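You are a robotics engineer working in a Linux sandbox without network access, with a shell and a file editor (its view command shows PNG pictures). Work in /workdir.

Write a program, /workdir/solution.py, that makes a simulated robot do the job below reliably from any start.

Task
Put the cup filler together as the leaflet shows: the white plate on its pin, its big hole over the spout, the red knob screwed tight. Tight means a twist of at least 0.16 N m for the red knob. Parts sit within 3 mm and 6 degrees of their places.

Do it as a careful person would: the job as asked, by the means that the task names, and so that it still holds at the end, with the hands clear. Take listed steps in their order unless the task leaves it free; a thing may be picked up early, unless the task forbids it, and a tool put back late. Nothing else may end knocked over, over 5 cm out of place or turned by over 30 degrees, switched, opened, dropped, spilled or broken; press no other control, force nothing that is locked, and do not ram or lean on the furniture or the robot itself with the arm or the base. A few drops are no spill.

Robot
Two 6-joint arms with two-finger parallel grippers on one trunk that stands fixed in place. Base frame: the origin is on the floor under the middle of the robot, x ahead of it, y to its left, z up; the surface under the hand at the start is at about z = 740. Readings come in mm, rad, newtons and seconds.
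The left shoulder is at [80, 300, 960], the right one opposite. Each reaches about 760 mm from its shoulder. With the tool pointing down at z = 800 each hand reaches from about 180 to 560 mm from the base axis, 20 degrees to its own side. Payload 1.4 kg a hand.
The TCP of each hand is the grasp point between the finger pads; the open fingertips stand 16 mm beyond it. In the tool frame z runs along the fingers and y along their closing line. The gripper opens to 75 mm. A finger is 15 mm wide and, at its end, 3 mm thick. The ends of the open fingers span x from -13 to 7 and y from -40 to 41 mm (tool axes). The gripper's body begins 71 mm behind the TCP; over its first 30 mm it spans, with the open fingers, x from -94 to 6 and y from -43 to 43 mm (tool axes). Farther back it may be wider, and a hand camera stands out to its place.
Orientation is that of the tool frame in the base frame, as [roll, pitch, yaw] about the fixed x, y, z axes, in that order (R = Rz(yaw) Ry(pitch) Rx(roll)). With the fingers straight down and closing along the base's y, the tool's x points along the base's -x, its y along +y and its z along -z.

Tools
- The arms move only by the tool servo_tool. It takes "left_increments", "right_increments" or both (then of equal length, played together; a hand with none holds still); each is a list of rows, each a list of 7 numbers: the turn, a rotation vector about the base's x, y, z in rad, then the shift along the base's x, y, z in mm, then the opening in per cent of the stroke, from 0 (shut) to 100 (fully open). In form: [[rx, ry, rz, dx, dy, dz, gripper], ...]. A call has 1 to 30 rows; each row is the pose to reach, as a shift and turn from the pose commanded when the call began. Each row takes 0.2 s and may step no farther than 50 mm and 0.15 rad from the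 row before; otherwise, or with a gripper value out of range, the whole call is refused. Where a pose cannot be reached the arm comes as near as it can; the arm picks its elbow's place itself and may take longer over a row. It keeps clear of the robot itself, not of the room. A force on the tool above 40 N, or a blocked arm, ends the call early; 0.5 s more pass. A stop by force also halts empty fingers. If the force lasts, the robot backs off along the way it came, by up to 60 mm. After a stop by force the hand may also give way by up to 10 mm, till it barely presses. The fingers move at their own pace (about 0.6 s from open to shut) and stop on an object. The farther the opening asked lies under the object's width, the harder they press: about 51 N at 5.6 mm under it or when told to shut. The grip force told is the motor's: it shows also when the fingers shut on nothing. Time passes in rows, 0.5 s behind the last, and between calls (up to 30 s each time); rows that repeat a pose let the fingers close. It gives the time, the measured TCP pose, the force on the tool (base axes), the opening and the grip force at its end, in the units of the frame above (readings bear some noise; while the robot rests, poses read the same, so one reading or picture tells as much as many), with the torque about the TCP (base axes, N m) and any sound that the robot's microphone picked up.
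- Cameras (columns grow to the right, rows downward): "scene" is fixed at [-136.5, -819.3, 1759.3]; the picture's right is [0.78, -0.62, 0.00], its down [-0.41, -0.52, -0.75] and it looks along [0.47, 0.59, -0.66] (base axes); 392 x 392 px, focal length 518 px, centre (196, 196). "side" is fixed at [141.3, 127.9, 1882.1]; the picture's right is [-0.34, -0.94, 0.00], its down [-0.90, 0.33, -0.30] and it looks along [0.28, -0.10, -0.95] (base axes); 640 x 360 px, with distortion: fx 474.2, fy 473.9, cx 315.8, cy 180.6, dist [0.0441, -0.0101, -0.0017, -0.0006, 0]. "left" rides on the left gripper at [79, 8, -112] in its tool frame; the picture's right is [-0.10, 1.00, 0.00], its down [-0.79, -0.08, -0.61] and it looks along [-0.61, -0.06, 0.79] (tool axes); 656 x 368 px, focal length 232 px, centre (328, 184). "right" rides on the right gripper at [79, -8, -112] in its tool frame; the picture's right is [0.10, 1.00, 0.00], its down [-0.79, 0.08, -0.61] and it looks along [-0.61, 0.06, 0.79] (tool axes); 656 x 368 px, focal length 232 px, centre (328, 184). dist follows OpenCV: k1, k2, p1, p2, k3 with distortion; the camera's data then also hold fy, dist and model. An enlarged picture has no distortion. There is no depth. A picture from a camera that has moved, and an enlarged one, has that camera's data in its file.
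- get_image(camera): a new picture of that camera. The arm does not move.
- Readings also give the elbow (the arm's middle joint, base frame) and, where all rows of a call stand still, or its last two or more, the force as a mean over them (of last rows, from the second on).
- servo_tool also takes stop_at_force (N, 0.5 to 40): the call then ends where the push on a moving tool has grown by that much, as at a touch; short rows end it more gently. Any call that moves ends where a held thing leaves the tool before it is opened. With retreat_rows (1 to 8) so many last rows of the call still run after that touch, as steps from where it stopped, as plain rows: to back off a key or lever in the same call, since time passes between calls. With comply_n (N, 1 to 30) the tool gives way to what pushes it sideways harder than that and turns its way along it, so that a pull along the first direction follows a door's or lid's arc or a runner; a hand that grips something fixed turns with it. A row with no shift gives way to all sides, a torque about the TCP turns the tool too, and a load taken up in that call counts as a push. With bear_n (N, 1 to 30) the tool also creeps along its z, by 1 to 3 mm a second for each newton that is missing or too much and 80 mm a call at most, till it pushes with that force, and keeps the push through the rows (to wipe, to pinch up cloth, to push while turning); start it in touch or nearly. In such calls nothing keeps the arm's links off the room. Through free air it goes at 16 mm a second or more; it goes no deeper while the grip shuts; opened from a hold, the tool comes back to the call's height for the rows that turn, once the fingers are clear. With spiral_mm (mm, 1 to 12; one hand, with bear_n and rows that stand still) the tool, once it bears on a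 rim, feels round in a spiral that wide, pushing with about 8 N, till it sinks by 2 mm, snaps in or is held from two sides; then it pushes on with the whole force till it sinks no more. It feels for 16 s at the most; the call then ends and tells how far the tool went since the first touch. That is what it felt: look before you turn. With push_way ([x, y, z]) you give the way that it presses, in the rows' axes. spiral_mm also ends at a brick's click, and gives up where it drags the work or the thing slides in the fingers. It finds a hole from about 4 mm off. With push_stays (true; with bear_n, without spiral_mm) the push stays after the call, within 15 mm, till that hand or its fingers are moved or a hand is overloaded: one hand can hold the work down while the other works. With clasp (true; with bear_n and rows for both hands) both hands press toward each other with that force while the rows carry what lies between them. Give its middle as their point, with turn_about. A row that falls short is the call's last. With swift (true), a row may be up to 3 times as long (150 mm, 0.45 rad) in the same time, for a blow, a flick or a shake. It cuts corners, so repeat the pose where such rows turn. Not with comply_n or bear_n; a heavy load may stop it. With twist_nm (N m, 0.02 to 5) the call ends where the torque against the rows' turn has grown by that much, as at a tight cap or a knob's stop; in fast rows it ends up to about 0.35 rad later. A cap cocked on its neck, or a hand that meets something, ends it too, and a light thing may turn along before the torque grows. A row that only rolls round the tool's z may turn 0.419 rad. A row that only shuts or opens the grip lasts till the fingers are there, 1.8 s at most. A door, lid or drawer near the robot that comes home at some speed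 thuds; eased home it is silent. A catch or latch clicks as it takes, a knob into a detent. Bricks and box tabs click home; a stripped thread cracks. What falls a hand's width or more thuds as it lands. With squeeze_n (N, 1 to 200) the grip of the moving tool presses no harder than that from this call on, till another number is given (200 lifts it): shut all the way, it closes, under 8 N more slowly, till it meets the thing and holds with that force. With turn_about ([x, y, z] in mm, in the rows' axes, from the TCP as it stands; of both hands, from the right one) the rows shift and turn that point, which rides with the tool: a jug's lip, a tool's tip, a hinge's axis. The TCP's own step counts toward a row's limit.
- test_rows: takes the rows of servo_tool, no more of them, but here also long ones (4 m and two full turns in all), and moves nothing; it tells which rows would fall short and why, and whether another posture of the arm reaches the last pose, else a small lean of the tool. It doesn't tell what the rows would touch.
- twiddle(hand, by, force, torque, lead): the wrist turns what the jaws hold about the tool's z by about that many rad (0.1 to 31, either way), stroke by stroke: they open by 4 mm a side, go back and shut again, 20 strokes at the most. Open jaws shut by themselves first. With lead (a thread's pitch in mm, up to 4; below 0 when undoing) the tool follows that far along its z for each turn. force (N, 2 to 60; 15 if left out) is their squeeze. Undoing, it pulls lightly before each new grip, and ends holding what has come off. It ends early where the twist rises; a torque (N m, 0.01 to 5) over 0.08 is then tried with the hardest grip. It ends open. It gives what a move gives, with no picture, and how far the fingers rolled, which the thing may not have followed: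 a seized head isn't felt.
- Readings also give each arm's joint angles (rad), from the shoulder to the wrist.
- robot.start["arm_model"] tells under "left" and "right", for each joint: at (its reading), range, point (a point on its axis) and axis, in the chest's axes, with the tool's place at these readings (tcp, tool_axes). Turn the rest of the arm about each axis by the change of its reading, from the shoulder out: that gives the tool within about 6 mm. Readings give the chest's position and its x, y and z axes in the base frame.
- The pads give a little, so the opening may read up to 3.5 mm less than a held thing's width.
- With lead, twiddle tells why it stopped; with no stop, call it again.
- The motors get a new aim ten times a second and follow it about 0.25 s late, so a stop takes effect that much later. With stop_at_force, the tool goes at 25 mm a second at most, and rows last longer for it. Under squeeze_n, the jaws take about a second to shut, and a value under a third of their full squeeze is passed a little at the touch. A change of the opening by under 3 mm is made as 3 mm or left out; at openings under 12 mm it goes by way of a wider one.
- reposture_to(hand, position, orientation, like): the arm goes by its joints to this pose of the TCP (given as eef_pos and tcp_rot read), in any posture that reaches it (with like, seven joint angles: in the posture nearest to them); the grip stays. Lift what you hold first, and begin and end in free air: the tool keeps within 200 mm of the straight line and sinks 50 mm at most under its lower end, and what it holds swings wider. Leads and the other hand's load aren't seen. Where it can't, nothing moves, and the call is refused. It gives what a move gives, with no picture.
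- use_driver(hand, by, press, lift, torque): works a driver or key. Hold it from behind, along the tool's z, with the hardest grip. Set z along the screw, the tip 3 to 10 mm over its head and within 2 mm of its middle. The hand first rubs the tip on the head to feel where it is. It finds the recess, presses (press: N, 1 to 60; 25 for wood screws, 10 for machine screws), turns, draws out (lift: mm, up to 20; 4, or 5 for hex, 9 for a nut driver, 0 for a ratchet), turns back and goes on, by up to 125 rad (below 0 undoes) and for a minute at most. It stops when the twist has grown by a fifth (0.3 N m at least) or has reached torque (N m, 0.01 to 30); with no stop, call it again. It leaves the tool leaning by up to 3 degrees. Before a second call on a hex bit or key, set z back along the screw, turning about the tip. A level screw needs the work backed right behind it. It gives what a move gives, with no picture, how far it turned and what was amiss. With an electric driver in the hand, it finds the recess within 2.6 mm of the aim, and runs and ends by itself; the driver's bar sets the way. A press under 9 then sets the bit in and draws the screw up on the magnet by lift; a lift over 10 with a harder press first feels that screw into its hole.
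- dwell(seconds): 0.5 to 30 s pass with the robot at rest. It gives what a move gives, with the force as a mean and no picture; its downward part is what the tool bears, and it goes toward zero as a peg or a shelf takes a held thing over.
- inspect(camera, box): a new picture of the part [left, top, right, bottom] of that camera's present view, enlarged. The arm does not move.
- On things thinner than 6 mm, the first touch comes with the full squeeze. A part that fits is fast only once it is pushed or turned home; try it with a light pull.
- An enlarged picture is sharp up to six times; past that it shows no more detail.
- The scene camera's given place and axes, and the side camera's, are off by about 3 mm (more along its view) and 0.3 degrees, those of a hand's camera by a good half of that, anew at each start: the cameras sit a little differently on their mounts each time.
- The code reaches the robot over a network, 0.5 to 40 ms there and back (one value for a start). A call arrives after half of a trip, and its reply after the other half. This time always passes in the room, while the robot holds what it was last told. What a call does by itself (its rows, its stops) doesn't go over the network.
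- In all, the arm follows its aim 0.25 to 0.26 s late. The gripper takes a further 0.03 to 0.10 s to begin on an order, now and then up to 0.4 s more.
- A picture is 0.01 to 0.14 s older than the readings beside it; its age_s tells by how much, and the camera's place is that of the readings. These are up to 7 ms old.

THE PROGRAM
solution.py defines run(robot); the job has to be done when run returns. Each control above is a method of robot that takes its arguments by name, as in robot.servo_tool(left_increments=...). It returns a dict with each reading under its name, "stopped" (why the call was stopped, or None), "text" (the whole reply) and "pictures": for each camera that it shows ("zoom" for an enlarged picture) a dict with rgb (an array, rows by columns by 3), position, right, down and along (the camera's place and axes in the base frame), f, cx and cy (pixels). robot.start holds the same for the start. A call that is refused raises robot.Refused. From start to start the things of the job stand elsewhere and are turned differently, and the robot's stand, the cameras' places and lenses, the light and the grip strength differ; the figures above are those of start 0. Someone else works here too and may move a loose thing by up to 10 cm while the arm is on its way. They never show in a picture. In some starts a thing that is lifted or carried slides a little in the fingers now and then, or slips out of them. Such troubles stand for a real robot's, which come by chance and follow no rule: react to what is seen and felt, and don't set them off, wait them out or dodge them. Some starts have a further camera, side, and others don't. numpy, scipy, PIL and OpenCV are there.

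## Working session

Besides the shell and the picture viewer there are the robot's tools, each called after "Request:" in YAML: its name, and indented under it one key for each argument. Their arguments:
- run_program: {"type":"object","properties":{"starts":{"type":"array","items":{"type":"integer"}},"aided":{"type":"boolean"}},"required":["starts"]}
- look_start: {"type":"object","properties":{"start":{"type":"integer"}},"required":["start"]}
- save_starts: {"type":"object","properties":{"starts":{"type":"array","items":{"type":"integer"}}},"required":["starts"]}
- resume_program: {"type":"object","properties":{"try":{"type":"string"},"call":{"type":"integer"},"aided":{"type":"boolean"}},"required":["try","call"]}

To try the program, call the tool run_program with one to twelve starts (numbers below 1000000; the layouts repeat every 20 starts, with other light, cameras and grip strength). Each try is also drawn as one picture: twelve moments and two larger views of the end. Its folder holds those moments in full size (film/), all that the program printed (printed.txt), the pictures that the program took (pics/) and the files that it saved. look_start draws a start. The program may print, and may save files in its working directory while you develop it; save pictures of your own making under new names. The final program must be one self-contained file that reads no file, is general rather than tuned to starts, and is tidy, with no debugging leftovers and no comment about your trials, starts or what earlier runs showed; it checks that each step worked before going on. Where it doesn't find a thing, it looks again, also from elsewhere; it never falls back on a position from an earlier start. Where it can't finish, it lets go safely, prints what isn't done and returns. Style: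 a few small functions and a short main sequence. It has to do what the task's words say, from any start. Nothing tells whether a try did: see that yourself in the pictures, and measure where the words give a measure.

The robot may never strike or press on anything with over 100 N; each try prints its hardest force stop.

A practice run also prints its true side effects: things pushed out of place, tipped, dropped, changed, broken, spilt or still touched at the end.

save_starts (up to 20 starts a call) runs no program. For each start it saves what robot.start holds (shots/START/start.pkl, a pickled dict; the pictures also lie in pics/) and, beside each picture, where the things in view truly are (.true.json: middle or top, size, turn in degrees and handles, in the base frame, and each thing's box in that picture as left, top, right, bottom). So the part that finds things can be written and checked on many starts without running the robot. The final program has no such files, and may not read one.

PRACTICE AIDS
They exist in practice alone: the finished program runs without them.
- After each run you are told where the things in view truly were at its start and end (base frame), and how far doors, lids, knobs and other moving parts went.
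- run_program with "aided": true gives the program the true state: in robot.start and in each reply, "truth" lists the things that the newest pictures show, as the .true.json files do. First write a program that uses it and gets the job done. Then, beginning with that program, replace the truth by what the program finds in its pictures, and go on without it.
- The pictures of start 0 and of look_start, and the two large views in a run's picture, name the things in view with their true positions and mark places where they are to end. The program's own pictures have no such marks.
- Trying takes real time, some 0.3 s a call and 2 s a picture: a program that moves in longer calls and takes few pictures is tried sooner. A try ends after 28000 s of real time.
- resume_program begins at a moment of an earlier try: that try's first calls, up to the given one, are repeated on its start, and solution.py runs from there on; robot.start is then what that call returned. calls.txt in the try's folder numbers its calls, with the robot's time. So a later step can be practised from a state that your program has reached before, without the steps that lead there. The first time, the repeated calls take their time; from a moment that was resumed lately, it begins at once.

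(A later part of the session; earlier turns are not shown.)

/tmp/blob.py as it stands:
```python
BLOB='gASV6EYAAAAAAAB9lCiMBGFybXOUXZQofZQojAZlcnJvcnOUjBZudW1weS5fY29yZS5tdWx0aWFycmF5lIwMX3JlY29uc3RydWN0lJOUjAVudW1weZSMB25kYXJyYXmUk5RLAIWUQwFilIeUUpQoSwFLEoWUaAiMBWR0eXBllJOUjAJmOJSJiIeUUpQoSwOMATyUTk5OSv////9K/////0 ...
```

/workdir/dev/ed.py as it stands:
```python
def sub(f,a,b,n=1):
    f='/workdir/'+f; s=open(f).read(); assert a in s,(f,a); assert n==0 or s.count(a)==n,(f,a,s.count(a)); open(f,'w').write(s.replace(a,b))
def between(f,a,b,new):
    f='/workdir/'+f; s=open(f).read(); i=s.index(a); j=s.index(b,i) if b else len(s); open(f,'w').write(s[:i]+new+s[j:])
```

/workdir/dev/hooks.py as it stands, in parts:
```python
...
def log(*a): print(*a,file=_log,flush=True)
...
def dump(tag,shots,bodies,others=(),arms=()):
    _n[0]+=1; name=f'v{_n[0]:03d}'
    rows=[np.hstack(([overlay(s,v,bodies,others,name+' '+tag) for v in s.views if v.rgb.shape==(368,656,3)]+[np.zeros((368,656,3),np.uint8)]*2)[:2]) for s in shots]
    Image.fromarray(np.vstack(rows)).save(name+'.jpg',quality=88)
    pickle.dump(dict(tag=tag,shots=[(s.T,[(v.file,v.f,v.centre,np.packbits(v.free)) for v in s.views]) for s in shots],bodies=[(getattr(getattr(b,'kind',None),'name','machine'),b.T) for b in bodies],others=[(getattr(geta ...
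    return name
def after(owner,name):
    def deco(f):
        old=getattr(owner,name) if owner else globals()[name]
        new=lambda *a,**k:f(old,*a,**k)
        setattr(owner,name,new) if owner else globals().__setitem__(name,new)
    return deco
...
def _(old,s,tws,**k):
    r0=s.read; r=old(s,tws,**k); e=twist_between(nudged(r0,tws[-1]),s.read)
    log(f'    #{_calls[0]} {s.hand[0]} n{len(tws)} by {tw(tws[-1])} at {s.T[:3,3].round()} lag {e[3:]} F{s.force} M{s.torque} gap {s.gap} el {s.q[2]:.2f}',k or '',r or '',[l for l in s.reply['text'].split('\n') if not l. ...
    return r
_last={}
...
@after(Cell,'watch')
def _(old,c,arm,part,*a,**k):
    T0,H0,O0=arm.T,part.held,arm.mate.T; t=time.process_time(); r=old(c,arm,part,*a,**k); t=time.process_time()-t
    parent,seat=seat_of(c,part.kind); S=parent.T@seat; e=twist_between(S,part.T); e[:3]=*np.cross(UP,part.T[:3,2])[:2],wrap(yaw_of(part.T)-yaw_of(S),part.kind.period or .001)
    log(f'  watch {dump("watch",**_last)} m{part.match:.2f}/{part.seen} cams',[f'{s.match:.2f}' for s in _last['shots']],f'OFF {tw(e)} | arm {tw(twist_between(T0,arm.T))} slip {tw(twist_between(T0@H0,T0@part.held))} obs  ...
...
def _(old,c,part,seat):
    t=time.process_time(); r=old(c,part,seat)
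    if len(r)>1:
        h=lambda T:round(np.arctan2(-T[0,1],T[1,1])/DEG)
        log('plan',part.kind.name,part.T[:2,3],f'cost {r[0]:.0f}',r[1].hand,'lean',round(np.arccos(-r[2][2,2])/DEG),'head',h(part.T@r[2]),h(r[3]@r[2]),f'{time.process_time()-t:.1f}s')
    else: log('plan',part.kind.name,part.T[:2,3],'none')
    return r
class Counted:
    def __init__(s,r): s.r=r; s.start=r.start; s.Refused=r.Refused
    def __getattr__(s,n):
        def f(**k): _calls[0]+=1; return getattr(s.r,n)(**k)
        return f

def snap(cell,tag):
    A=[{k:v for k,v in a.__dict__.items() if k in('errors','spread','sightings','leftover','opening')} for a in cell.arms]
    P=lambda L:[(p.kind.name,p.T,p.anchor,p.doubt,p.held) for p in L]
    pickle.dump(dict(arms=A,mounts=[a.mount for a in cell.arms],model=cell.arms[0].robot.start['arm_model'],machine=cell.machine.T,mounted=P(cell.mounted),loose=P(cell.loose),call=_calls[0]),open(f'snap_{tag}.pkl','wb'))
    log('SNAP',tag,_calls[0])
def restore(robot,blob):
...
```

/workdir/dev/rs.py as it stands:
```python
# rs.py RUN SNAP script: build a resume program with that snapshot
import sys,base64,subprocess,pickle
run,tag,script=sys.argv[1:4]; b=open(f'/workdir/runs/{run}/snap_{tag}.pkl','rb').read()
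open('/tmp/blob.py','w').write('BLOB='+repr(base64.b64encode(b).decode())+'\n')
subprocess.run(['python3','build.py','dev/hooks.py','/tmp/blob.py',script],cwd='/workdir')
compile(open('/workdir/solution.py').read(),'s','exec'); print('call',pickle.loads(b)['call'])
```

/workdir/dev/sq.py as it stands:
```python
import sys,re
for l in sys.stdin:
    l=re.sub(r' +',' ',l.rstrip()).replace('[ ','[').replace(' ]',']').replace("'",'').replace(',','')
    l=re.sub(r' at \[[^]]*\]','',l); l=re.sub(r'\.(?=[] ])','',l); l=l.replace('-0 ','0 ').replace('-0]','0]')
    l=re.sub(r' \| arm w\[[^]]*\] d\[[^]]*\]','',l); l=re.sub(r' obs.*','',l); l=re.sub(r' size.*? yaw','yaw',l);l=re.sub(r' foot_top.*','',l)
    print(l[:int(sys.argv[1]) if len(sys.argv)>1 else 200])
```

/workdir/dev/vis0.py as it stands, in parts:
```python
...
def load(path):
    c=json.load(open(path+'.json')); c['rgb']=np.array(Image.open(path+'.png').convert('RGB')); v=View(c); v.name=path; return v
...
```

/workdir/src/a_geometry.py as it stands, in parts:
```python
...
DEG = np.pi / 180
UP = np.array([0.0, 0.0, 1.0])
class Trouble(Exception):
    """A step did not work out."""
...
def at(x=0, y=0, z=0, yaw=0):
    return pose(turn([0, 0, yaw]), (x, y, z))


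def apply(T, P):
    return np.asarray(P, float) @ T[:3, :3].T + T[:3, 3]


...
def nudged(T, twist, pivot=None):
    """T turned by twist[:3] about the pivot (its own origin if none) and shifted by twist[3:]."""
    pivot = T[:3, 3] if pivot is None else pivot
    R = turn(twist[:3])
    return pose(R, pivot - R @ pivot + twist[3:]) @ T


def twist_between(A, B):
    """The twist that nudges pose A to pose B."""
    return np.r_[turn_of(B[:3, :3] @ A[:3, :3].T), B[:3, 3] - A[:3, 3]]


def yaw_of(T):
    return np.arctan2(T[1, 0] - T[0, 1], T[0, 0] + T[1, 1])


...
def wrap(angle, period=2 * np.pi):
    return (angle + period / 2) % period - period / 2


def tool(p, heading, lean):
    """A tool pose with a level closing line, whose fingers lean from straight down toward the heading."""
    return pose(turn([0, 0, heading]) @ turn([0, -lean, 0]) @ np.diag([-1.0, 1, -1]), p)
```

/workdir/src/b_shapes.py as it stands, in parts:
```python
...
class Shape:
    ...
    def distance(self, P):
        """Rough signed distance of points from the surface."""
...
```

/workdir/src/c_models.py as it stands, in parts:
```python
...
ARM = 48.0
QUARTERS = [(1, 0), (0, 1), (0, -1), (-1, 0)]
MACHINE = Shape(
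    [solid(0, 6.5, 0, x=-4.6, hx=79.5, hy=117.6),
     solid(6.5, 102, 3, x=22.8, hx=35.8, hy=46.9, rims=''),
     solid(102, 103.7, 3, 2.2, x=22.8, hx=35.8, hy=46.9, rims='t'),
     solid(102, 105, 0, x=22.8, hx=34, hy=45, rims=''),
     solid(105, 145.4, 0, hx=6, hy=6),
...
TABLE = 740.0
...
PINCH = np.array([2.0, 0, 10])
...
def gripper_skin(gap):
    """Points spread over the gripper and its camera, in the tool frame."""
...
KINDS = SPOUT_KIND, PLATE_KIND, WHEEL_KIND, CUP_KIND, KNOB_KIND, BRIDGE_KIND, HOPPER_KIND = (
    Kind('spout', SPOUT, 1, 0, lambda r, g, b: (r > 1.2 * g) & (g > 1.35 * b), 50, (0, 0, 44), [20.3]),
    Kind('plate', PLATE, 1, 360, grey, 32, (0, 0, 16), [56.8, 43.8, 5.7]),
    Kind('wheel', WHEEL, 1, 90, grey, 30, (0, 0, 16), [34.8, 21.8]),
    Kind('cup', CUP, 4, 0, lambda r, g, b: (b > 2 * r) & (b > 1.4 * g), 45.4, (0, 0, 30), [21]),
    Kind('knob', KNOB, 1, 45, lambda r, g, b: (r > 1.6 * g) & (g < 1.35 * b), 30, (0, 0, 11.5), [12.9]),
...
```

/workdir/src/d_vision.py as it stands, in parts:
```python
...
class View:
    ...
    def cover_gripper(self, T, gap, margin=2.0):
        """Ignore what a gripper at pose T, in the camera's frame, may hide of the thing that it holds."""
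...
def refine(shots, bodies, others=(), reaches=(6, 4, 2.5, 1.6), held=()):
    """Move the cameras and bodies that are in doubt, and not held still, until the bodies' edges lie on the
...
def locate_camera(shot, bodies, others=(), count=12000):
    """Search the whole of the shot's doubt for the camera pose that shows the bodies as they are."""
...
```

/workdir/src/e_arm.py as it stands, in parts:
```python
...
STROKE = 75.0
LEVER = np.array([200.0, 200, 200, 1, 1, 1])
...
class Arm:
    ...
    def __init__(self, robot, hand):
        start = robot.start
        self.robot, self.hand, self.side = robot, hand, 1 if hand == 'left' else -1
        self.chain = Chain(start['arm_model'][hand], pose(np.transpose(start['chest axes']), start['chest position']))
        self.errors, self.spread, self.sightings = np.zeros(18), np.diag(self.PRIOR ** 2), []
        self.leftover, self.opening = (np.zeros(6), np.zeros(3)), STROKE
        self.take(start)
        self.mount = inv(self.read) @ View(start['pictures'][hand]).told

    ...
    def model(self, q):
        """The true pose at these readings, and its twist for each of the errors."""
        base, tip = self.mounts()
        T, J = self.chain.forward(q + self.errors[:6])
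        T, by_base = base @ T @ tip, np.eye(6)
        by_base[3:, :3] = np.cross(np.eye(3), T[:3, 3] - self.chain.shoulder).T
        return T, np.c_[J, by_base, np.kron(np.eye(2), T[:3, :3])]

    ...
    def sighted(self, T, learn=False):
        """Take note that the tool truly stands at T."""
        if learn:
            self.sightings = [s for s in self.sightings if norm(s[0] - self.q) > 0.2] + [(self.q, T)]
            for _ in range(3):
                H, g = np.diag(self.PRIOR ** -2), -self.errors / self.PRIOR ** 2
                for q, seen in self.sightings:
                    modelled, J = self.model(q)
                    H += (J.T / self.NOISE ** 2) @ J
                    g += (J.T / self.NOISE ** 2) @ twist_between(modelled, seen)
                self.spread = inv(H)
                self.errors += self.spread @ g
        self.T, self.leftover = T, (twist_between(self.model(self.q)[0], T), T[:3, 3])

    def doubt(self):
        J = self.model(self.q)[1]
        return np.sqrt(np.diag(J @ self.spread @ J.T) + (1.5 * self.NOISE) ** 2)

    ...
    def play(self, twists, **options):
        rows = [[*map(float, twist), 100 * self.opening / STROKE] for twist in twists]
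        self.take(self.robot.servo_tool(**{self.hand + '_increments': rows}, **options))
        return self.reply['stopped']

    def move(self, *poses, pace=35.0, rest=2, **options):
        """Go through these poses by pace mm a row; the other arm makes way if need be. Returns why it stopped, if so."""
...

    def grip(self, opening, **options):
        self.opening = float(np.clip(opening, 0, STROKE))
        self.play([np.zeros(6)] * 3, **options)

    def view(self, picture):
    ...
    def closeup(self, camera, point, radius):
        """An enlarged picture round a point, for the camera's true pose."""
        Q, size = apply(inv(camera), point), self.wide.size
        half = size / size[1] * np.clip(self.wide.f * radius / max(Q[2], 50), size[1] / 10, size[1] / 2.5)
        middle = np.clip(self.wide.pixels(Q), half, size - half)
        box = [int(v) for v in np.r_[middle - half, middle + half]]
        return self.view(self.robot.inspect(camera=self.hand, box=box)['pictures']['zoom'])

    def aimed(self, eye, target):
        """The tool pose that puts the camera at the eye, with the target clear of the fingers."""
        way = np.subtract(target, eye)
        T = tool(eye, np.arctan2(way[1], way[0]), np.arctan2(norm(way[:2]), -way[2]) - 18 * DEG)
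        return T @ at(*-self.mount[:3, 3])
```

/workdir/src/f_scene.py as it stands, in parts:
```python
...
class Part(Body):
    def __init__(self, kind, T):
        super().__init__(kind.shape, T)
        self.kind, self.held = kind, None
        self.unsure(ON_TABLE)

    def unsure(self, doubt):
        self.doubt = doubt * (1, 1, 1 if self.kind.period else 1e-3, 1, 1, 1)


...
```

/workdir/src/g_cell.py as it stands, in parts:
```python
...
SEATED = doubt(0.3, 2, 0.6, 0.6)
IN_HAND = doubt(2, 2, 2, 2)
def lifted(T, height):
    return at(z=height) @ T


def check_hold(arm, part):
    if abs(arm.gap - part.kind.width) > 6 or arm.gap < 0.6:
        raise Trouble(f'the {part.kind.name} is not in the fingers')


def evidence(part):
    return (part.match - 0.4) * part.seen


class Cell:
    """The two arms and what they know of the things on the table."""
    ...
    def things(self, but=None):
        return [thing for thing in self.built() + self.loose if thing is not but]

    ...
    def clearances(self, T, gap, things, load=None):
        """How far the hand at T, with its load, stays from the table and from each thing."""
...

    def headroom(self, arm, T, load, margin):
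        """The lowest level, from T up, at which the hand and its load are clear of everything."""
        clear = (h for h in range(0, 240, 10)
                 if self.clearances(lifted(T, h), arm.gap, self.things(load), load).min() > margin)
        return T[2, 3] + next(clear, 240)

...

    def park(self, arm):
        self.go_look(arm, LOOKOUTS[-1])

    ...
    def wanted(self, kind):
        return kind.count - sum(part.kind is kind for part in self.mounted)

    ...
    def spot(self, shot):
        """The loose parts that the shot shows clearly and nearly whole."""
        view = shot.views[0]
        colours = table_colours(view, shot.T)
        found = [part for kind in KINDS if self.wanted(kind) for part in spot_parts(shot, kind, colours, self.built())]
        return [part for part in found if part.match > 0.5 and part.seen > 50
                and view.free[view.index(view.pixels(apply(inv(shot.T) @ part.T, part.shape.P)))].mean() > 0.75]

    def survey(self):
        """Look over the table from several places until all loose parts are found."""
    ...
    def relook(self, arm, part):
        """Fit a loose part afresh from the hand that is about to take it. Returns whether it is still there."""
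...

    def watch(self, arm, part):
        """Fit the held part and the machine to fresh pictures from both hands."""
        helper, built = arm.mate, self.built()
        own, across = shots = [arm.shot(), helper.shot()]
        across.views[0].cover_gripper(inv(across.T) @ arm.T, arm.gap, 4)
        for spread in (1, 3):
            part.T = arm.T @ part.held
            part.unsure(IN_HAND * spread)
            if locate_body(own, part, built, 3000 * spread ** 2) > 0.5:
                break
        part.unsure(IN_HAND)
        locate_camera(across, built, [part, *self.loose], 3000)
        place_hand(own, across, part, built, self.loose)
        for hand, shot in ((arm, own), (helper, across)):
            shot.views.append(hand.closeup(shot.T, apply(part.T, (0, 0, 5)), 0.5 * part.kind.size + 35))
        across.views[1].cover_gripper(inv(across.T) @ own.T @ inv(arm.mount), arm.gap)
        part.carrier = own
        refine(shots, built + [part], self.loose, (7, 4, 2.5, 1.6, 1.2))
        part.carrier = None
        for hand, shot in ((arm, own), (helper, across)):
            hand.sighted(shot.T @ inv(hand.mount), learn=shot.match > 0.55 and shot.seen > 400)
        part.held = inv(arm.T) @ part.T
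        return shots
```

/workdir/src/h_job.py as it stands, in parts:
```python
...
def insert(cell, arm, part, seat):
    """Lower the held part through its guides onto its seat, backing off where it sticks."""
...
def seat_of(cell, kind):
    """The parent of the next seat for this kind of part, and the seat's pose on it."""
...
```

```bash
cd /workdir && python3 dev/sq.py 170 < runs/015_start1/log.txt | sed -E 's/ by w\[[^]]*\] d\[[^]]*\]//; s/ el [0-9.]+//; s/\(\[530.0 40.0//' | paste -sd' ' | sed 's/ #/\n#/g' | tr -s ' '
```

```text
#3 l n3 lag [-0.2 -1.3 -0.6] F[-2.9 1.4 -0.4] M[0.02 0.0 0.01] gap 42.2 {squeeze_n: 10} 
#4 l n18 lag [1 -1.1 1] F[-2.8 2.5 -0.4] M[-0.03 -0.02 -0.03] gap 42.2 
#5 l n3 lag [-0.9 1.8 -1] F[2.2 -1.8 1.7] M[-0.05 0.06 -0.02] gap 29.3 
#6 l n18 lag [1.5 0.5 -0.1] F[-1.0 -0.1 -0.7] M[0.08 0.18 0.04] gap 29.3 TRUE [ 900.0] 130.0 0)] 
#8 l n3 lag [-0.2 -0.9 1] F[-3.2 0.8 -0.9] M[0.03 -0.03 0.04] gap 42.2 {squeeze_n: 10} 
#9 l n18 lag [-2 -0.6 1.4] F[-3.0 2.6 -0.2] M[0.01 0.03 0.01] gap 42.2 
#10 l n3 lag [0.1 1.2 -1.2] F[-0.6 1.3 -0.4] M[0.06 -0.01 0.02] gap 29.4 
#11 l n18 lag [1 0.6 -0.7] F[-2.9 0.5 0.3] M[0.0 -0.13 0.07] gap 29.3 TRUE [ 900.0] 40.0 0)] 
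#13 l n3 lag [-0.1 -0.9 1.1] F[-2.1 1.1 -0.4] M[0.03 -0.02 0.03] gap 42.2 {squeeze_n: 200} 
#14 l n18 lag [-0.2 -1 1.1] F[-2.7 1.6 0.0] M[0.02 -0.02 -0.02] gap 42.2 
#15 l n3 lag [-0.3 2 -0.5] F[0.4 -0.3 0.7] M[-0.01 0.0 -0.01] gap 28.8 
#16 l n4 lag [0.2 0.4 0] F[3.0 -2.2 2.9] M[-0.06 0.26 0.0] gap 28.8 TRUE [ 900.0] 29.0 0)] 
#18 l n4 lag [0.1 -0.1 -0.1] F[-0.4 -0.3 2.6] M[-0.09 -0.14 0.09] gap 28.8 TRUE [ 900.0] 20.0 0)] 
#20 l n4 lag [0.2 -0.3 -0.2] F[-0.2 1.5 2.8] M[-0.26 -0.1 0.06] gap 28.8 TRUE [ 899.0] 8.0 0)] 
#22 l n4 lag [0 -0.5 0] F[3.8 -0.3 3.6] M[-0.08 0.46 0.02] gap 28.8 TRUE [ 899.0] -1.0 0)] 
#24 l n4 lag [0.1 -0.4 0] F[-0.7 1.1 0.4] M[-0.13 0.06 0.01] gap 28.8 TRUE [ 899.0] -11.0 0)] 
#26 l n4 lag [0.3 0.1 -0.1] F[2.1 -0.9 0.3] M[0.04 0.6 0.0] gap 28.8 TRUE [ 899.0] -21.0 0)] 
#28 l n4 lag [0.4 -0.4 -0.3] F[-4.5 3.3 -0.5] M[-0.1 0.11 0.06] gap 28.8 TRUE [ 899.0] -31.0 0)] 
#30 l n4 lag [0.3 -0.3 -0.1] F[-1.6 0.5 -1.1] M[-0.15 0.16 0.05] gap 28.8 TRUE [ 899.0] -41.0 0)] 
#32 l n4 lag [0.5 -0.2 -0.1] F[-2.1 -0.5 -0.6] M[-0.11 0.35 0.16] gap 28.8 TRUE [ 899.0] -51.0 0)] 
#34 l n3 lag [-0.3 0.3 0.3] F[-2.7 1.6 -0.6] M[0.01 0.01 0.07] gap 41.8 {squeeze_n: 200} 
#35 l n19 lag [-2.5 0.2 -1.1] F[1.6 -0.3 0.8] M[0.01 0.0 -0.01] gap 41.8 
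#36 l n3 lag [0.3 0.5 0.5] F[-2.9 3.7 0.0] M[-0.13 -0.12 -0.05] gap 28.8 
#37 l n4 lag [0 0.4 0] F[1.9 -1.0 -0.3] M[0.12 0.41 0.22] gap 28.8 TRUE [ 899.0] -60.0 0)] 
#39 l n4 lag [0.2 0.5 0.2] F[1.3 -1.8 -0.4] M[-0.1 -0.41 0.29] gap 28.8 TRUE [ 899.0] -71.0 0)] 
#41 l n4 lag [1 1.5 -0.3] F[-0.7 -2.8 -1.0] M[0.28 -0.03 1.2] gap 29.3 TRUE [ 899.0] -74.0 0)] 
#43 l n5 lag [-1.2 0.3 -0.6] F[1.5 -2.5 3.4] M[-0.02 0.0 1.0] gap 30.7 TRUE [ 899.0] -74.0 0)] 
#45 l n4 lag [-0.2 -0.7 0] F[2.1 -0.2 -0.2] M[-0.17 0.26 0.52] gap 30.6 TRUE [ 899.0] -74.0 0)] 
#47 l n4 lag [2.1 -3 -0.1] F[0.0 2.9 0.6] M[-0.42 0.32 -0.06] gap 29.3 TRUE [ 899.0] -74.0 0)] 
#49 l n4 lag [3.1 0.1 0.3] F[-1.3 -1.9 0.3] M[0.11 -0.19 0.87] gap 28.6 TRUE [ 899.0] -74.0 0)] 
#51 l n5 lag [1.9 0 0] F[-2.6 -0.7 0.8] M[-0.03 -0.14 1.01] gap 30.2 TRUE [ 899.0] -74.0 0)] 
#53 l n4 lag [-0.5 0.8 -0.2] F[-0.6 -0.3 -1.0] M[-0.11 0.3 0.72] gap 30.7 TRUE [ 899.0] -74.0 0)] 
#55 l n3 lag [-4 -0.9 0.1] F[-2.3 1.6 -0.4] M[0.02 -0.04 0.06] gap 41.8 {squeeze_n: 200} 
#56 l n19 lag [-2.2 0.2 1.6] F[-2.8 2.6 -0.6] M[-0.03 -0.01 0.0] gap 41.8 
#57 l n3 lag [0.5 0.7 0.4] F[0.8 -0.4 1.0] M[-0.1 -0.01 -0.01] gap 30.7 
#58 l n4 lag [1 1.2 -0.1] F[0.9 -2.2 2.3] M[-0.11 -0.07 0.27] gap 30.4 TRUE [ 899.0] -74.0 0)] 
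#60 l n4 lag [2 0 -0.3] F[4.1 -4.3 1.1] M[0.39 0.23 0.43] gap 28.8 TRUE [ 899.0] -74.0 0)] 
#62 l n4 lag [2.8 1.1 0.2] F[5.1 -5.9 -0.6] M[0.64 0.12 1.31] gap 29.4 TRUE [ 899.0] -74.0 0)] 
#64 l n5 lag [3.2 -3 0.4] F[5.5 -1.4 -0.2] M[-0.18 0.0 0.62] gap 30.7 TRUE [ 899.0] -74.0 0)] 
#66 l n4 lag [0.6 -1.6 0.4] F[4.6 -1.2 -0.2] M[-0.26 0.08 0.32] gap 30.4 TRUE [ 899.0] -74.0 0)] 
#68 l n4 lag [-0.8 -0.2 0.5] F[1.7 1.3 -0.3] M[-0.38 0.17 0.13] gap 29.5 TRUE [ 899.0] -74.0 0)] 
#70 l n4 lag [-0.7 3.6 0.2] F[-2.2 -0.9 0.2] M[0.12 -0.14 0.91] gap 28.8 TRUE [ 899.0] -74.0 0)] 
#72 l n4 lag [-2 2.1 -0.4] F[-3.3 0.0 2.6] M[0.07 0.14 0.84] gap 30.4 TRUE [ 899.0] -74.0 0)] 
#74 l n4 lag [-0.6 0.7 -0.5] F[-2.9 1.6 1.7] M[0.07 0.04 0.48] gap 30.7 TRUE [ 899.0] -74.0 0)] 
#76 l n3 lag [-2.5 -3.5 -0.4] F[0.3 -0.1 0.3] M[0.02 -0.04 0.05] gap 41.8 {squeeze_n: 200} 
#77 l n19 lag [-2.1 -0.8 -0.1] F[-0.4 0.5 0.8] M[0.02 0.0 -0.01] gap 41.8 
#78 l n3 lag [0 2.1 -0.3] F[-1.6 0.1 0.3] M[0.17 0.12 0.1] gap 30.8 
#79 l n4 lag [1.1 -1 0.1] F[2.7 -1.7 0.5] M[0.04 -0.05 0.31] gap 30.5 TRUE [ 899.0] -74.0 0)] 
#81 l n4 lag [3.4 -1.3 0.1] F[4.1 -4.4 0.0] M[0.39 0.18 0.49] gap 28.6 TRUE [ 899.0] -74.0 0)] 
#83 l n4 lag [2.9 0.8 0.5] F[4.9 -5.7 -0.6] M[0.53 -0.06 1.26] gap 29.3 TRUE [ 899.0] -74.0 0)] 
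#85 l n5 lag [-1.1 0.3 0.3] F[1.2 -2.3 -0.4] M[-0.02 -0.16 0.71] gap 30.7 TRUE [ 899.0] -74.0 0)] 
#87 l n4 lag [-2.3 0.2 -0.1] F[-2.5 -0.1 0.6] M[-0.09 -0.09 0.74] gap 30.6 TRUE [ 899.0] -74.0 0)] 
#89 l n4 lag [-0.2 -1.6 0] F[-0.7 2.0 0.0] M[-0.13 0.19 0.04] gap 29.2 TRUE [ 899.0] -74.0 0)] 
#91 l n4 lag [1 1.2 0.3] F[-2.7 -0.7 -0.2] M[0.14 -0.39 0.92] gap 28.8 TRUE [ 899.0] -74.0 0)] 
#93 l n5 lag [-0.4 1.4 -0.3] F[-3.5 -0.1 1.0] M[0.25 -0.25 0.92] gap 30.4 TRUE [ 899.0] -74.0 0)] 
#95 l n4 lag [-1.5 1.4 -0.4] F[-4.9 1.5 1.4] M[0.12 -0.16 0.89] gap 30.7 TRUE [ 899.0] -74.0 0)] 
#97 l n3 lag [-3.4 -3.4 -1.9] F[3.5 -1.1 2.0] M[0.02 0.04 0.02] gap 41.8 
#98 l n4 lag [-2.6 0 -2.2] F[0.8 -0.3 -0.6] M[-0.01 0.02 -0.02] gap 41.8
```

```bash
cd /workdir && python3 - <<'EOF'
import sys; sys.path.insert(0,'dev')
from ed import *
# arm: load, recall
sub('src/e_arm.py',"self.leftover, self.opening = (np.zeros(6), np.zeros(3)), STROKE","self.leftover, self.opening, self.load = (np.zeros(6), np.zeros(3)), STROKE, None")
sub('src/e_arm.py',"""        self.T, self.leftover = T, (twist_between(self.model(self.q)[0], T), T[:3, 3])
""","""        self.T = T
        self.rely_on(self.q, T)

    def rely_on(self, q, T):
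        self.leftover = twist_between(self.model(q)[0], T), T[:3, 3]
""")
sub('src/e_arm.py',"""    def grip(self, opening, **options):
        self.opening = float(np.clip(opening, 0, STROKE))
        self.play([np.zeros(6)] * 3, **options)
""","""    def grip(self, opening, squeeze=200):
        self.opening = float(np.clip(opening, 0, STROKE))
        self.play([np.zeros(6)] * 3, squeeze_n=squeeze)

    def holds(self):
        return self.load is not None and self.gap > 0.6 and abs(self.gap - self.load.kind.width) < 6

    def check_hold(self):
        if self.load and not self.holds():
            raise Trouble(f'the {self.load.kind.name} is not in the fingers')
""")
between('src/g_cell.py','def check_hold','def evidence','')
between('src/g_cell.py','    def headroom','    def park','''    def headroom(self, arm, T):
        """The lowest level, from T up, at which the hand and its load are clear of everything."""
        margin = 18 if arm.load else 24
        clear = (h for h in range(0, 240, 10) if self.clearances(lifted(T, h), arm.gap, self.things(), arm.load).min() > margin)
        return T[2, 3] + next(clear, 240)

    def travel(self, arm, goal):
        """Take the hand to the goal above whatever is in the way; a load is carried no higher than need be."""
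        start, way = arm.T, twist_between(arm.T, goal)
        path = [nudged(start, way * t) for t in np.linspace(0, 1, int(norm((way * LEVER)[:5]) / 22) + 2)]
        if arm.load:
            path[1:-1] = [lifted(T, min(start[2, 3], goal[2, 3]) - T[2, 3]) for T in path[1:-1]]
        levels = [self.headroom(arm, T) for T in path]
        path = [lifted(T, min(max(levels[:i + 2]), max(levels[max(i - 1, 0):])) - T[2, 3]) for i, T in enumerate(path)]
        stopped = arm.move(*path, goal, pace=25 if arm.load else 40)
        arm.check_hold()
        if stopped:
            raise Trouble(f'the {arm.hand} arm was stopped on its way')

''')
sub('src/g_cell.py',"    def watch(self, arm, part):\n        \"\"\"Fit the held part and the machine to fresh pictures from both hands.\"\"\"\n        helper, built = arm.mate, self.built()\n",
"    def watch(self, arm):\n        \"\"\"Fit the held part and the machine to fresh pictures from both hands.\"\"\"\n        arm.check_hold()\n        part, helper, built = arm.load, arm.mate, self.built()\n")
sub('src/g_cell.py',"        part.held = inv(arm.T) @ part.T\n        return shots","""        part.held = inv(arm.T) @ part.T

    def confirm(self, part):
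        \"\"\"Whether the cameras of both hands, as they stand, show the part in place.\"\"\"
        shots, seated, built = [arm.shot() for arm in self.arms], part.T, self.built()
        for arm, shot in zip(self.arms, shots):
            shot.views[0].cover_gripper(inv(shot.T) @ arm.mate.T, arm.mate.gap, 4)
            locate_camera(shot, built + [part], self.loose, 3000)
            shot.views.append(arm.closeup(shot.T, part.pivot, 0.5 * part.kind.size + 35))
        part.unsure(IN_HAND)
        refine(shots, built + [part], self.loose, (4, 2.5, 1.6), held=built)
        miss, part.T = twist_between(seated, part.T), seated
        return part.match > 0.4 and norm(miss[3:]) < 3 and norm(miss[:2]) < 5 * DEG""")
open('src/h_job.py','w').write('''# ---------------------------------------------------------------- planning a grasp

HEADINGS = np.arange(-105, 106, 7.5) * DEG
LEANS = np.arange(25, 76, 5) * DEG
SWEEP = 90 * DEG


def grasp(kind, T, heading, lean, side=1):
    """The tool pose that pinches a part standing at T."""
    pinch = apply(at(*T[:3, 3], heading), kind.spot * (1, side, 1))
    return tool(pinch, heading, lean) @ at(*-PINCH)


def straddles(part, T):
    """Whether the half open fingers at T stay clear of the part and, on the knob, lie between its lobes."""
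    T = inv(part.T) @ T
    if part.kind is KNOB_KIND and abs(wrap(np.arctan2(T[1, 1], T[0, 1]), 45 * DEG)) < 15 * DEG:
        return False
    return part.shape.distance(apply(T, gripper_skin(part.kind.width + 10))).min() > 1.2


def strain(cell, arm, T, gap, things, rise):
    """A cost of working at T, and of rising from there, that grows as joints and obstacles come near their limits."""
    room = min(arm.room(T), arm.room(lifted(T, rise)))
    if room < 0.02:
        return np.inf
    free = np.min([cell.clearances(lifted(T, h), gap, things) for h in (0, 25)], axis=0)
    return np.inf if free.min() < 0 else (np.maximum(10 - free, 0) ** 2).sum() + (25 * max(0.35 - room, 0)) ** 2


def plan(cell, part, seat):
    """The easiest way to take the part to its seat: cost, arm, grasp in the part's frame, and the seat's yaw to suit."""
    kind, best = part.kind, (np.inf,)
    period = 0 if kind is KNOB_KIND else kind.period
    turned = wrap(yaw_of(seat) - yaw_of(part.T), period) if period else 0.0
    rise = max(TABLE + MACHINE.height + 20 - seat[2, 3], kind.gates[0] + 20)
    for arm in cell.arms:
        if arm.side * part.T[1, 3] < -130:
            continue
        for lean, side in ((lean, side) for lean in LEANS for side in ((1, -1) if kind.spot[1] else (1,))):
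            cost = (lean / DEG - 25) * 1.5
            if cost > best[0]:
                break
            takes = [grasp(kind, part.T, heading, lean, side) for heading in HEADINGS]
            taking = np.array([strain(cell, arm, T, kind.width + 19, cell.things(part), 70)
                               if straddles(part, T) else np.inf for T in takes])
            if np.isinf(taking.min()):
                continue
            headings = HEADINGS + wrap(turned, 7.5 * DEG)
            placing = np.array([strain(cell, arm, lifted(grasp(kind, seat, heading, lean, side), 4), kind.width + 8,
                                       cell.built(), rise) for heading in headings])
            if kind is KNOB_KIND:
                placing = np.array([placing[j - 12:j + 1].max() if j >= 12 else np.inf for j in range(len(placing))])
            turns = headings - HEADINGS[:, None]
            fits = np.abs(wrap(turns - turned, period)) < 0.01 if period else True
            total = np.where(fits, cost + taking[:, None] + placing + np.abs(turns), np.inf)
            i, j = np.unravel_index(total.argmin(), total.shape)
            if total[i, j] < best[0]:
                best = total[i, j], arm, inv(part.T) @ takes[i], yaw_of(part.T) + turns[i, j]
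    return best


# ---------------------------------------------------------------- taking and placing

class Seat:
    """Where a part belongs on its parent."""

    def __init__(self, parent, place):
        self.parent, self.place = parent, place

    def over(self, height=0):
        return lifted(self.parent.T @ self.place, height)

    def height_of(self, part):
        return part.T[2, 3] - self.over()[2, 3]

    def turn_to(self, yaw):
        self.place = at(*self.place[:3, 3], yaw - yaw_of(self.parent.T))


def next_seat(cell, kind):
    mounted = {part.kind: part for part in cell.mounted}
    if kind is CUP_KIND:
        seats = [Seat(mounted[WHEEL_KIND], at(ARM * x, ARM * y, 6 - 21)) for x, y in QUARTERS]
        empty = [seat for seat in seats if all(norm((seat.over() - part.T)[:3, 3]) > 20 for part in cell.mounted)]
        return max(empty, key=lambda seat: seat.over()[:2, 3] @ (1, 0.7))
    if kind is HOPPER_KIND:
        return Seat(mounted[BRIDGE_KIND], at(z=24 - 12))
    return Seat(cell.machine, {SPOUT_KIND: at(-ARM, 0, 45.7), PLATE_KIND: at(z=105), WHEEL_KIND: at(z=127),
                               KNOB_KIND: at(z=148.9), BRIDGE_KIND: at(ARM, 0, 138.9)}[kind])


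def take(cell, arm, part, grip):
    """Pinch the part and lift it. grip is the tool's pose in the part's frame."""
    kind, planned = part.kind, part.T
    over = kind.shape.height - kind.spot[2] + 7
    arm.opening = min(kind.width + 19, STROKE)
    cell.travel(arm, lifted(part.T @ grip, over + 35))
    for height in (over + 8, 0, 0, 0):
        if not cell.relook(arm, part) or norm((part.T - planned)[:3, 3]) > 25:
            raise Trouble(f'the {kind.name} is no longer where it was')
        goal = lifted(part.T @ grip, height)
        if height == 0 and (np.abs(twist_between(arm.T @ at(*PINCH), goal @ at(*PINCH))) < doubt(1.5, 3, 1.8, 1.2)).all():
            break
        arm.move(goal, pace=10)
    arm.grip(0)
    cell.loose.remove(part)
    arm.load, part.held, part.source = part, inv(arm.T) @ part.T, (part.T, arm.q, arm.T)
    arm.check_hold()
    arm.move(lifted(arm.T, 25), pace=10)
    arm.check_hold()


def carry(cell, arm, seat):
    """Bring the held part over its seat, and the other hand's camera to where it sees that from the side."""
    gate, helper = arm.load.kind.gates[0], arm.mate
    target = seat.over(gate)[:3, 3]
    cell.travel(helper, helper.aimed(target + (-120, 265 * helper.side, 150), target))
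    cell.travel(arm, seat.over(gate + 15) @ inv(arm.load.held))
    cell.watch(arm)


def steer(cell, arm, seat, height):
    """Move the held part, by sight, until it is square over its seat."""
    part = arm.load
    for _ in range(5):
        miss = twist_between(part.T, seat.over(height))
        if norm(miss[3:5]) < 0.7 and abs(miss[5]) < 2.5 and norm(miss[:2]) < DEG and abs(miss[2]) * part.kind.size < 1.2:
            return
        arm.move(nudged(part.T, miss * (1 if norm(miss[3:]) > 3 else 0.6)) @ inv(part.held), pace=8)
        cell.watch(arm)


def lower(cell, arm, seat, height):
    """Lower the held part to a height over its seat. Returns the height that it truly gets to."""
    arm.move(seat.over(height) @ inv(arm.load.held), pace=3)
    cell.watch(arm)
    return seat.height_of(arm.load)


def thread(cell, arm, seat):
    """Lower the held part into each of its guides, backing off where it sticks."""
    kind = arm.load.kind
    for gate in kind.gates:
        for _ in range(5):
            steer(cell, arm, seat, gate + 4)
            if lower(cell, arm, seat, max(gate - 6, 0)) < gate - 2.8:
                break
        else:
            raise Trouble(f'the {kind.name} does not go into its guide')


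def settle(cell, arm, seat):
    """Lower the held part the rest of the way."""
    for _ in range(3):
        if seat.height_of(arm.load) > 1.5:
            lower(cell, arm, seat, 0)
    if seat.height_of(arm.load) > 4:
        raise Trouble(f'the {arm.load.kind.name} sticks above its seat')


def screw(cell, arm, seat, grip):
    """Turn the knob down its stud, stroke by stroke, until it is down and two strokes in a row meet the full twist."""
    knob, height, stops = arm.load, seat.height_of(arm.load), 0
    knob.source = None
    for stroke in range(45):
        stopped = arm.move(*(nudged(arm.T, np.r_[-angle * UP, 0, 0, 0], seat.over()[:3, 3])
                             for angle in np.linspace(0, SWEEP, 17)[1:]), twist_nm=TWIST)
        height = max(height - PITCH * SWEEP / (2 * np.pi), 0)
        if stopped or stroke % 6 == 0:
            knob.held = inv(arm.T) @ at(*seat.over(height)[:3, 3], yaw_of(arm.T @ knob.held))
            cell.watch(arm)
            height = seat.height_of(knob)
        stops = stops + 1 if stopped and height < 1.5 else 0
        if stops == 2:
            return
        arm.grip(knob.kind.width + 12)
        arm.move(seat.over(height) @ grip)
        arm.grip(0, squeeze=25)
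        arm.check_hold()
    raise Trouble('the knob does not get tight')


def let_go(arm):
    width = arm.load.kind.width if arm.load else 0
    arm.grip(max(arm.gap, width) + 10)
    arm.load = None
    arm.move(lifted(arm.T, 45), pace=12)


def put_back(cell, arm):
    """Empty the hand; what it still holds goes back to where it was taken from."""
    part = arm.load
    if arm.holds() and part.source:
        place, *sighting = part.source
        try:
            cell.travel(arm, lifted(place, 20) @ inv(part.held))
            arm.rely_on(*sighting)
            arm.move(lifted(place, -1) @ inv(part.held), pace=4)
        except Trouble:
            pass
    let_go(arm)


def mount(cell, kind):
    """Take one part of this kind to its seat and see that it is there."""
    seat = next_seat(cell, kind)
    plans = [(*plan(cell, part, seat.over()), part) for part in cell.loose if part.kind is kind]
    if not any(np.isfinite(p[0]) for p in plans):
        raise Trouble(f'no {kind.name} is found within reach')
    _, arm, grip, yaw, part = min(plans, key=lambda p: p[0])
    seat.turn_to(yaw)
    cell.park(arm.mate)
    take(cell, arm, part, grip)
    carry(cell, arm, seat)
    thread(cell, arm, seat)
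    if kind is KNOB_KIND:
        screw(cell, arm, seat, grip)
        seat.turn_to(yaw_of(part.T))
    else:
        settle(cell, arm, seat)
    let_go(arm)
    part.T = part.anchor = seat.over()
    if not cell.confirm(part):
        raise Trouble(f'the {kind.name} has not stayed on its seat')
    part.unsure(SEATED)
    cell.mounted.append(part)


def persist(cell, kind, attempts=6):
    """Mount a part; after a mishap, empty the hands, look over the table again and start afresh."""
    for attempt in range(attempts):
        try:
            if attempt or not cell.machine:
                cell.survey()
            return mount(cell, kind)
        except Trouble as trouble:
            reason = trouble
        for arm in cell.arms:
            if arm.load:
                put_back(cell, arm)
    raise reason


def run(robot):
    cell = Cell(robot)
    todo = [kind for kind in KINDS for _ in range(kind.count)]
    try:
        while todo:
            persist(cell, todo[0])
            del todo[0]
        for arm in cell.arms:
            cell.park(arm)
    except (Trouble, robot.Refused) as trouble:
        print(f'Stopped: {trouble}. Not done: {", ".join(kind.name for kind in todo) or "parking the hands"}.')
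''')
sub('src/h_job.py',"SWEEP = 90 * DEG\n","SWEEP, PITCH, TWIST = 90 * DEG, 1.25, 0.28\n")
sub('src/f_scene.py',"self.kind, self.held = kind, None","self.kind, self.held, self.source = kind, None, None")
# hooks
sub('dev/hooks.py',"""def _(old,c,arm,part,*a,**k):
    T0,H0,O0=arm.T,part.held,arm.mate.T; t=time.process_time(); r=old(c,arm,part,*a,**k); t=time.process_time()-t
    parent,seat=seat_of(c,part.kind); S=parent.T@seat;""","""def _(old,c,arm):
    part=arm.load; T0,H0,O0=arm.T,part.held,arm.mate.T; t=time.process_time(); r=old(c,arm); t=time.process_time()-t
    S=next_seat(c,part.kind).over();""")
sub('dev/hooks.py',"h(r[3]@r[2])","h(at(yaw=r[3])@r[2])")
sub('dev/hooks.py',"class Counted:","""@after(Cell,'confirm')
def _(old,c,part):
    r=old(c,part); log(f'  confirm {dump("confirm",**_last)} {r} m{part.match:.2f}/{part.seen} cams',[f'{s.match:.2f}' for s in _last['shots']]); return r
@after(None,'mount')
def _(old,c,kind):
    snap(c,_calls[0])
    try: return old(c,kind)
    except Trouble as e: log('TROUBLE',kind.name,_calls[0],e); print(_calls[0],e); raise
@after(None,'run')
def _(old,robot):
    try: old(Counted(robot))
    except Exception: log(traceback.format_exc()); print(traceback.format_exc()[-300:])
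class Counted:""")
sub('dev/hooks.py',"k or '',r or ''","k if k!={'squeeze_n':200} and k else '',r or ''")
EOF
cat > dev/go.py <<'EOF'
def run(robot):
    try:
        cell=restore(robot,BLOB)
        todo=[k for k in KINDS for _ in range(cell.wanted(k))]
        for k in todo[:globals().get('STEPS',99)]: persist(cell,k)
        for a in cell.arms: cell.park(a)
    except Exception: log(traceback.format_exc()); print(traceback.format_exc()[-300:])
EOF
python3 dev/rs.py 012_start1 7 dev/go.py
```

```text
call 473
```

Request:
resume_program:
  try: "012_start1"
  call: 473

```text
start 1: the program ran to its end; ended at 1095 s after 397 calls; force stops 0; side effects: none; picture: runs/016_start1/film.png
truly, at the start (base frame, mm): orange spout middle [415.0, 204.0, 768.0], turned -60.0 degrees; white slide plate middle [592.0, 246.0, 751.0], turned -102.0 degrees; cup wheel middle [611.0, -173.0, 751.0], turned -79.0 degrees; blue dosing cup middle [397.0, -33.0, 758.0], turned -79.0 degrees; blue dosing cup middle [370.0, -204.0, 758.0], turned -110.0 degrees; blue dosing cup middle [477.0, -214.0, 758.0], turned -80.0 degrees; blue dosing cup middle [552.0, -330.0, 758.0], turned -75.0 degrees; black bridge middle [459.0, 454.0, 752.0], turned 24.0 degrees; steel hopper middle [702.0, -365.0, 786.0], turned -88.0 degrees; red knob middle [326.0, 279.0, 750.0], turned -107.0 degrees; blue clamp frame middle [555.0, -540.0, 758.0], turned -90.0 degrees; thumb nut middle [455.0, -580.0, 746.0], turned -90.0 degrees; frame rest middle [555.0, -540.0, 748.0], turned -90.0 degrees
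truly, at the end (base frame, mm): orange spout middle [482.0, 39.0, 814.0], turned -61.0 degrees; white slide plate middle [531.0, 40.0, 856.0], turned -90.0 degrees; cup wheel middle [530.0, 40.0, 878.0], turned -89.0 degrees; blue dosing cup middle [577.0, 41.0, 870.0], turned -78.0 degrees; blue dosing cup middle [481.0, 38.0, 870.0], turned -109.0 degrees; blue dosing cup middle [530.0, -9.0, 870.0], turned -79.0 degrees; blue dosing cup middle [528.0, 88.0, 870.0], turned -75.0 degrees; black bridge middle [578.0, 40.0, 891.0], turned -90.0 degrees; steel hopper middle [702.0, -365.0, 786.0], turned -88.0 degrees; red knob middle [530.0, 40.0, 899.0], turned -160.0 degrees; thumb nut middle [455.0, -580.0, 746.0], turned -90.0 degrees; blue clamp frame middle [555.0, -540.0, 758.0], turned -90.0 degrees; frame rest middle [555.0, -540.0, 748.0], turned -90.0 degrees
277 no hopper is found within reach
301 no hopper is found within reach
325 no hopper is found within reach
349 no hopper is found within reach
373 no hopper is found within reach
397 no hopper is found within reach
*k:f(old,*a,**k)
                      ~^^^^^^^^^^^^
  File "solution.py", line 1311, in _
    try: return old(c,kind)
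                ~~~^^^^^^^^
  File "solution.py", line 1194, in mount
    raise Trouble(f'no {kind.name} is found within reach')
<run_path>.Trouble: no hopper is found within reach
```

```bash
cd /workdir && grep -E "^plan|confirm|TROUBLE|survey|twist|watch" runs/016_start1/log.txt | python3 dev/sq.py 210 | awk '/twist_nm/{n++; if(n>3&&n<20)next}1' | sed -E 's/ by w\[[^]]*\] d\[[^]]*\]//' | head -50; sed -n '1,3p' runs/016_start1/printed.txt
```

```text
plan knob [320.7 305.9] cost 65 left lean 40 head 68 15 2.2s
 watch v005 m0.72/172 cams [0.77 0.88] OFF w[0.1 0.1 0.5] d[-0.3 0.9 29.6] slip w[-0.1 0.1 2] d[1 -1.5 0]
 watch v006 m0.76/160 cams [0.76 0.89] OFF w[0.1 0.1 -1.6] d[-0.1 -2.8 13.5] slip w[0.1 0 0.5] d[-0.4 -0.1 0.1]
 watch v007 m0.74/161 cams [0.77 0.88] OFF w[0.5 0.2 -2.9] d[0.2 -0.8 15.8] slip w[0.2 0.1 -0.9] d[0.2 0.2 0]
 watch v008 m0.75/163 cams [0.76 0.88] OFF w[-0.1 0 -2.7] d[-0.4 -0.9 16.8] slip w[-0.1 0 -0.2] d[0 -0.1 0]
 watch v009 m0.74/164 cams [0.76 0.88] OFF w[-0.2 0.1 -2] d[-0.1 -1.1 18.4] slip w[-0.1 0 0.4] d[-0.1 -0.2 0]
 watch v010 m0.74/164 cams [0.77 0.88] OFF w[-0.3 0.2 -2] d[-0.1 0.2 17.5] slip w[0 0 -0.2] d[0 0 0]
 watch v011 m0.74/158 cams [0.76 0.89] OFF w[-0.4 -1 -1.4] d[3 0.9 12.9] slip w[-0.2 0 0] d[0.1 0 0]
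 watch v012 m0.76/160 cams [0.77 0.89] OFF w[0.3 0.2 -0.4] d[-1 1.9 13] slip w[0.1 0 1.3] d[-0.2 0 0]
 watch v013 m0.75/160 cams [0.77 0.88] OFF w[0.7 0.4 -1.6] d[-0.8 0.6 14.1] slip w[0.1 0 0.2] d[0 0 0]
 watch v014 m0.75/160 cams [0.77 0.88] OFF w[-0.1 0.1 -3.1] d[-0.4 -1.2 17.1] slip w[-0.1 0 -1] d[0.1 0 0]
 watch v015 m0.75/163 cams [0.76 0.88] OFF w[-0.2 0.2 -2.2] d[-0.4 -1.3 18.8] slip w[0.1 0 0.4] d[0 0 0]
 watch v016 m0.76/162 cams [0.76 0.88] OFF w[-0.1 0 -1.7] d[0.3 -0.1 18.5] slip w[-0.1 0 0.1] d[0 0 0]
 watch v017 m0.77/159 cams [0.76 0.89] OFF w[-0.2 0 -1.7] d[-0.2 -0.2 7.7] slip w[-0.1 0.2 0.1] d[-0.1 0 0]
 #84 l n18 lag [0.7 -0.3 -0.6] F[-3.3 -1.0 -1.3] M[0.06 0.01 0.04] gap 30.6 el 0.96 {twist_nm: 0.28}
 watch v018 m0.77/238 cams [0.79 0.86] OFF w[0 0.3 -0.7] d[0.1 -0.1 7.3] slip w[-0.2 0.1 0.6] d[0.6 -0.2 -0.2]
 #92 l n18 lag [1.8 -0.9 -0.4] F[0.4 -0.1 0.4] M[0.01 0.11 0.07] gap 30.8 el 0.97 {twist_nm: 0.28}
 #96 l n18 lag [1.3 -0.8 -0.4] F[-2.5 -0.6 -1.2] M[-0.07 0.07 0.07] gap 30.5 el 0.96 {twist_nm: 0.28}
 watch v019 m0.59/239 cams [0.77 0.85] OFF w[0.3 -0.1 4.2] d[0.7 -0.1 5.5] slip w[0.4 -0.1 3.9] d[0.8 0.5 0.7]
 watch v020 m0.78/238 cams [0.80 0.87] OFF w[-0.1 0.3 14.4] d[0.2 -0.2 3.7] slip w[-0.2 0.2 10.1] d[-0.1 -0.4 0]
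 watch v021 m0.74/230 cams [0.79 0.87] OFF w[-0.1 0.4 16.7] d[0.2 -0.1 1.9] slip w[0 0.4 2.3] d[0.2 0 -0.1]
 #176 l n18 lag [1.4 -0.4 -0.4] F[-2.6 -0.4 -1.0] M[-0.1 -0.13 0.06] gap 29.2 el 0.98 {twist_nm: 0.28}
 #180 l n18 lag [2 -1.1 0] F[-2.7 -0.8 -1.0] M[-0.11 0.03 0.05] gap 29.0 el 1.00 {twist_nm: 0.28}
 #184 l n18 lag [1.6 -0.9 -0.5] F[-2.2 -0.9 -0.5] M[-0.01 0.1 0.09] gap 28.9 el 1.01 {twist_nm: 0.28}
 #188 l n18 lag [0.3 -1.1 -0.5] F[-4.4 1.0 0.5] M[-0.06 -0.04 0.05] gap 29.0 el 0.99 {twist_nm: 0.28}
 #192 l n18 lag [1.4 -0.8 -0.1] F[-2.1 0.2 -0.1] M[0.19 0.1 0.11] gap 29.0 el 1.00 {twist_nm: 0.28}
 #196 l n18 lag [0.4 1.5 0] F[-2.6 1.6 0.0] M[0.11 -0.14 0.01] gap 29.2 el 1.27 {twist_nm: 0.28} stopped in row 5 (left hand): the torque grew by the amount asked; the comm
 watch v022 m0.72/168 cams [0.78 0.90] OFF w[0.2 0.1 -1.9] d[-0.1 0 0.2] slip w[0.3 0.2 1.6] d[0.1 -0.1 0.1]
 #204 l n18 lag [2.7 0.9 0.6] F[-3.0 2.2 -0.3] M[-0.08 -0.07 -0.12] gap 29.2 el 1.25 {twist_nm: 0.28} stopped in row 5 (left hand): the torque grew by the amount asked; the com
 watch v023 m0.71/161 cams [0.77 0.90] OFF w[0.1 0.1 -1.9] d[-0.1 0 0.2] slip w[0.1 0.1 0] d[-0.7 -1.7 0.4]
 confirm v024 True m0.74/442 cams [0.79 0.88]
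plan bridge [465.7 474.6] cost 122 left lean 45 head 68 -46 2.1s
 watch v029 m0.85/585 cams [0.81 0.88] OFF w[0.2 0.9 3.5] d[2.4 1.4 43.2] slip w[0.2 0.6 2.9] d[-0.3 -1.9 0.4]
 watch v030 m0.83/601 cams [0.81 0.88] OFF w[0.1 0.1 -0.4] d[-2.1 -2 26.4] slip w[0 0 0] d[-0.1 0 0.1]
 watch v031 m0.85/599 cams [0.80 0.88] OFF w[-0.1 -0.4 -0.3] d[0.7 -0.9 29.5] slip w[0 0 0] d[0.1 0 0]
 watch v032 m0.84/600 cams [0.82 0.88] OFF w[0 -0.2 -0.1] d[1.1 -0.8 32.4] slip w[0 0 0] d[0 0 0]
 watch v033 m0.85/600 cams [0.82 0.88] OFF w[0.2 0.2 -0.1] d[-0.3 -0.1 29.1] slip w[0 0 0] d[0 0 0]
 watch v034 m0.83/598 cams [0.82 0.88] OFF w[-0.2 0 -0.1] d[0.4 0.6 20.4] slip w[0 0 0] d[-0.1 0 0]
 watch v035 m0.80/569 cams [0.79 0.89] OFF w[-0.4 -0.3 -0.3] d[0.3 0.4 2.3] slip w[0 -0.2 -0.1] d[0 0 0]
 watch v036 m0.80/565 cams [0.78 0.89] OFF w[0 0.1 0] d[0.4 0.2 1.3] slip w[0 0 0] d[0 0 0]
 confirm v037 True m0.84/937 cams [0.78 0.87]
plan hopper [693.2 -351] none
TROUBLE hopper 277 no hopper is found within reach
survey 6s [524.3 56.7] [(hopper 690.0 -351.0 0.76)]
plan hopper [690.4 -350.9] none
TROUBLE hopper 301 no hopper is found within reach
survey 5s [524.3 56.7] [(hopper 690.0 -351.0 0.74)]
plan hopper [689.8 -350.6] none
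TROUBLE hopper 325 no hopper is found within reach
survey 5s [524.3 56.7] [(hopper 689.0 -351.0 0.74)]
277 no hopper is found within reach
301 no hopper is found within reach
325 no hopper is found within reach
```

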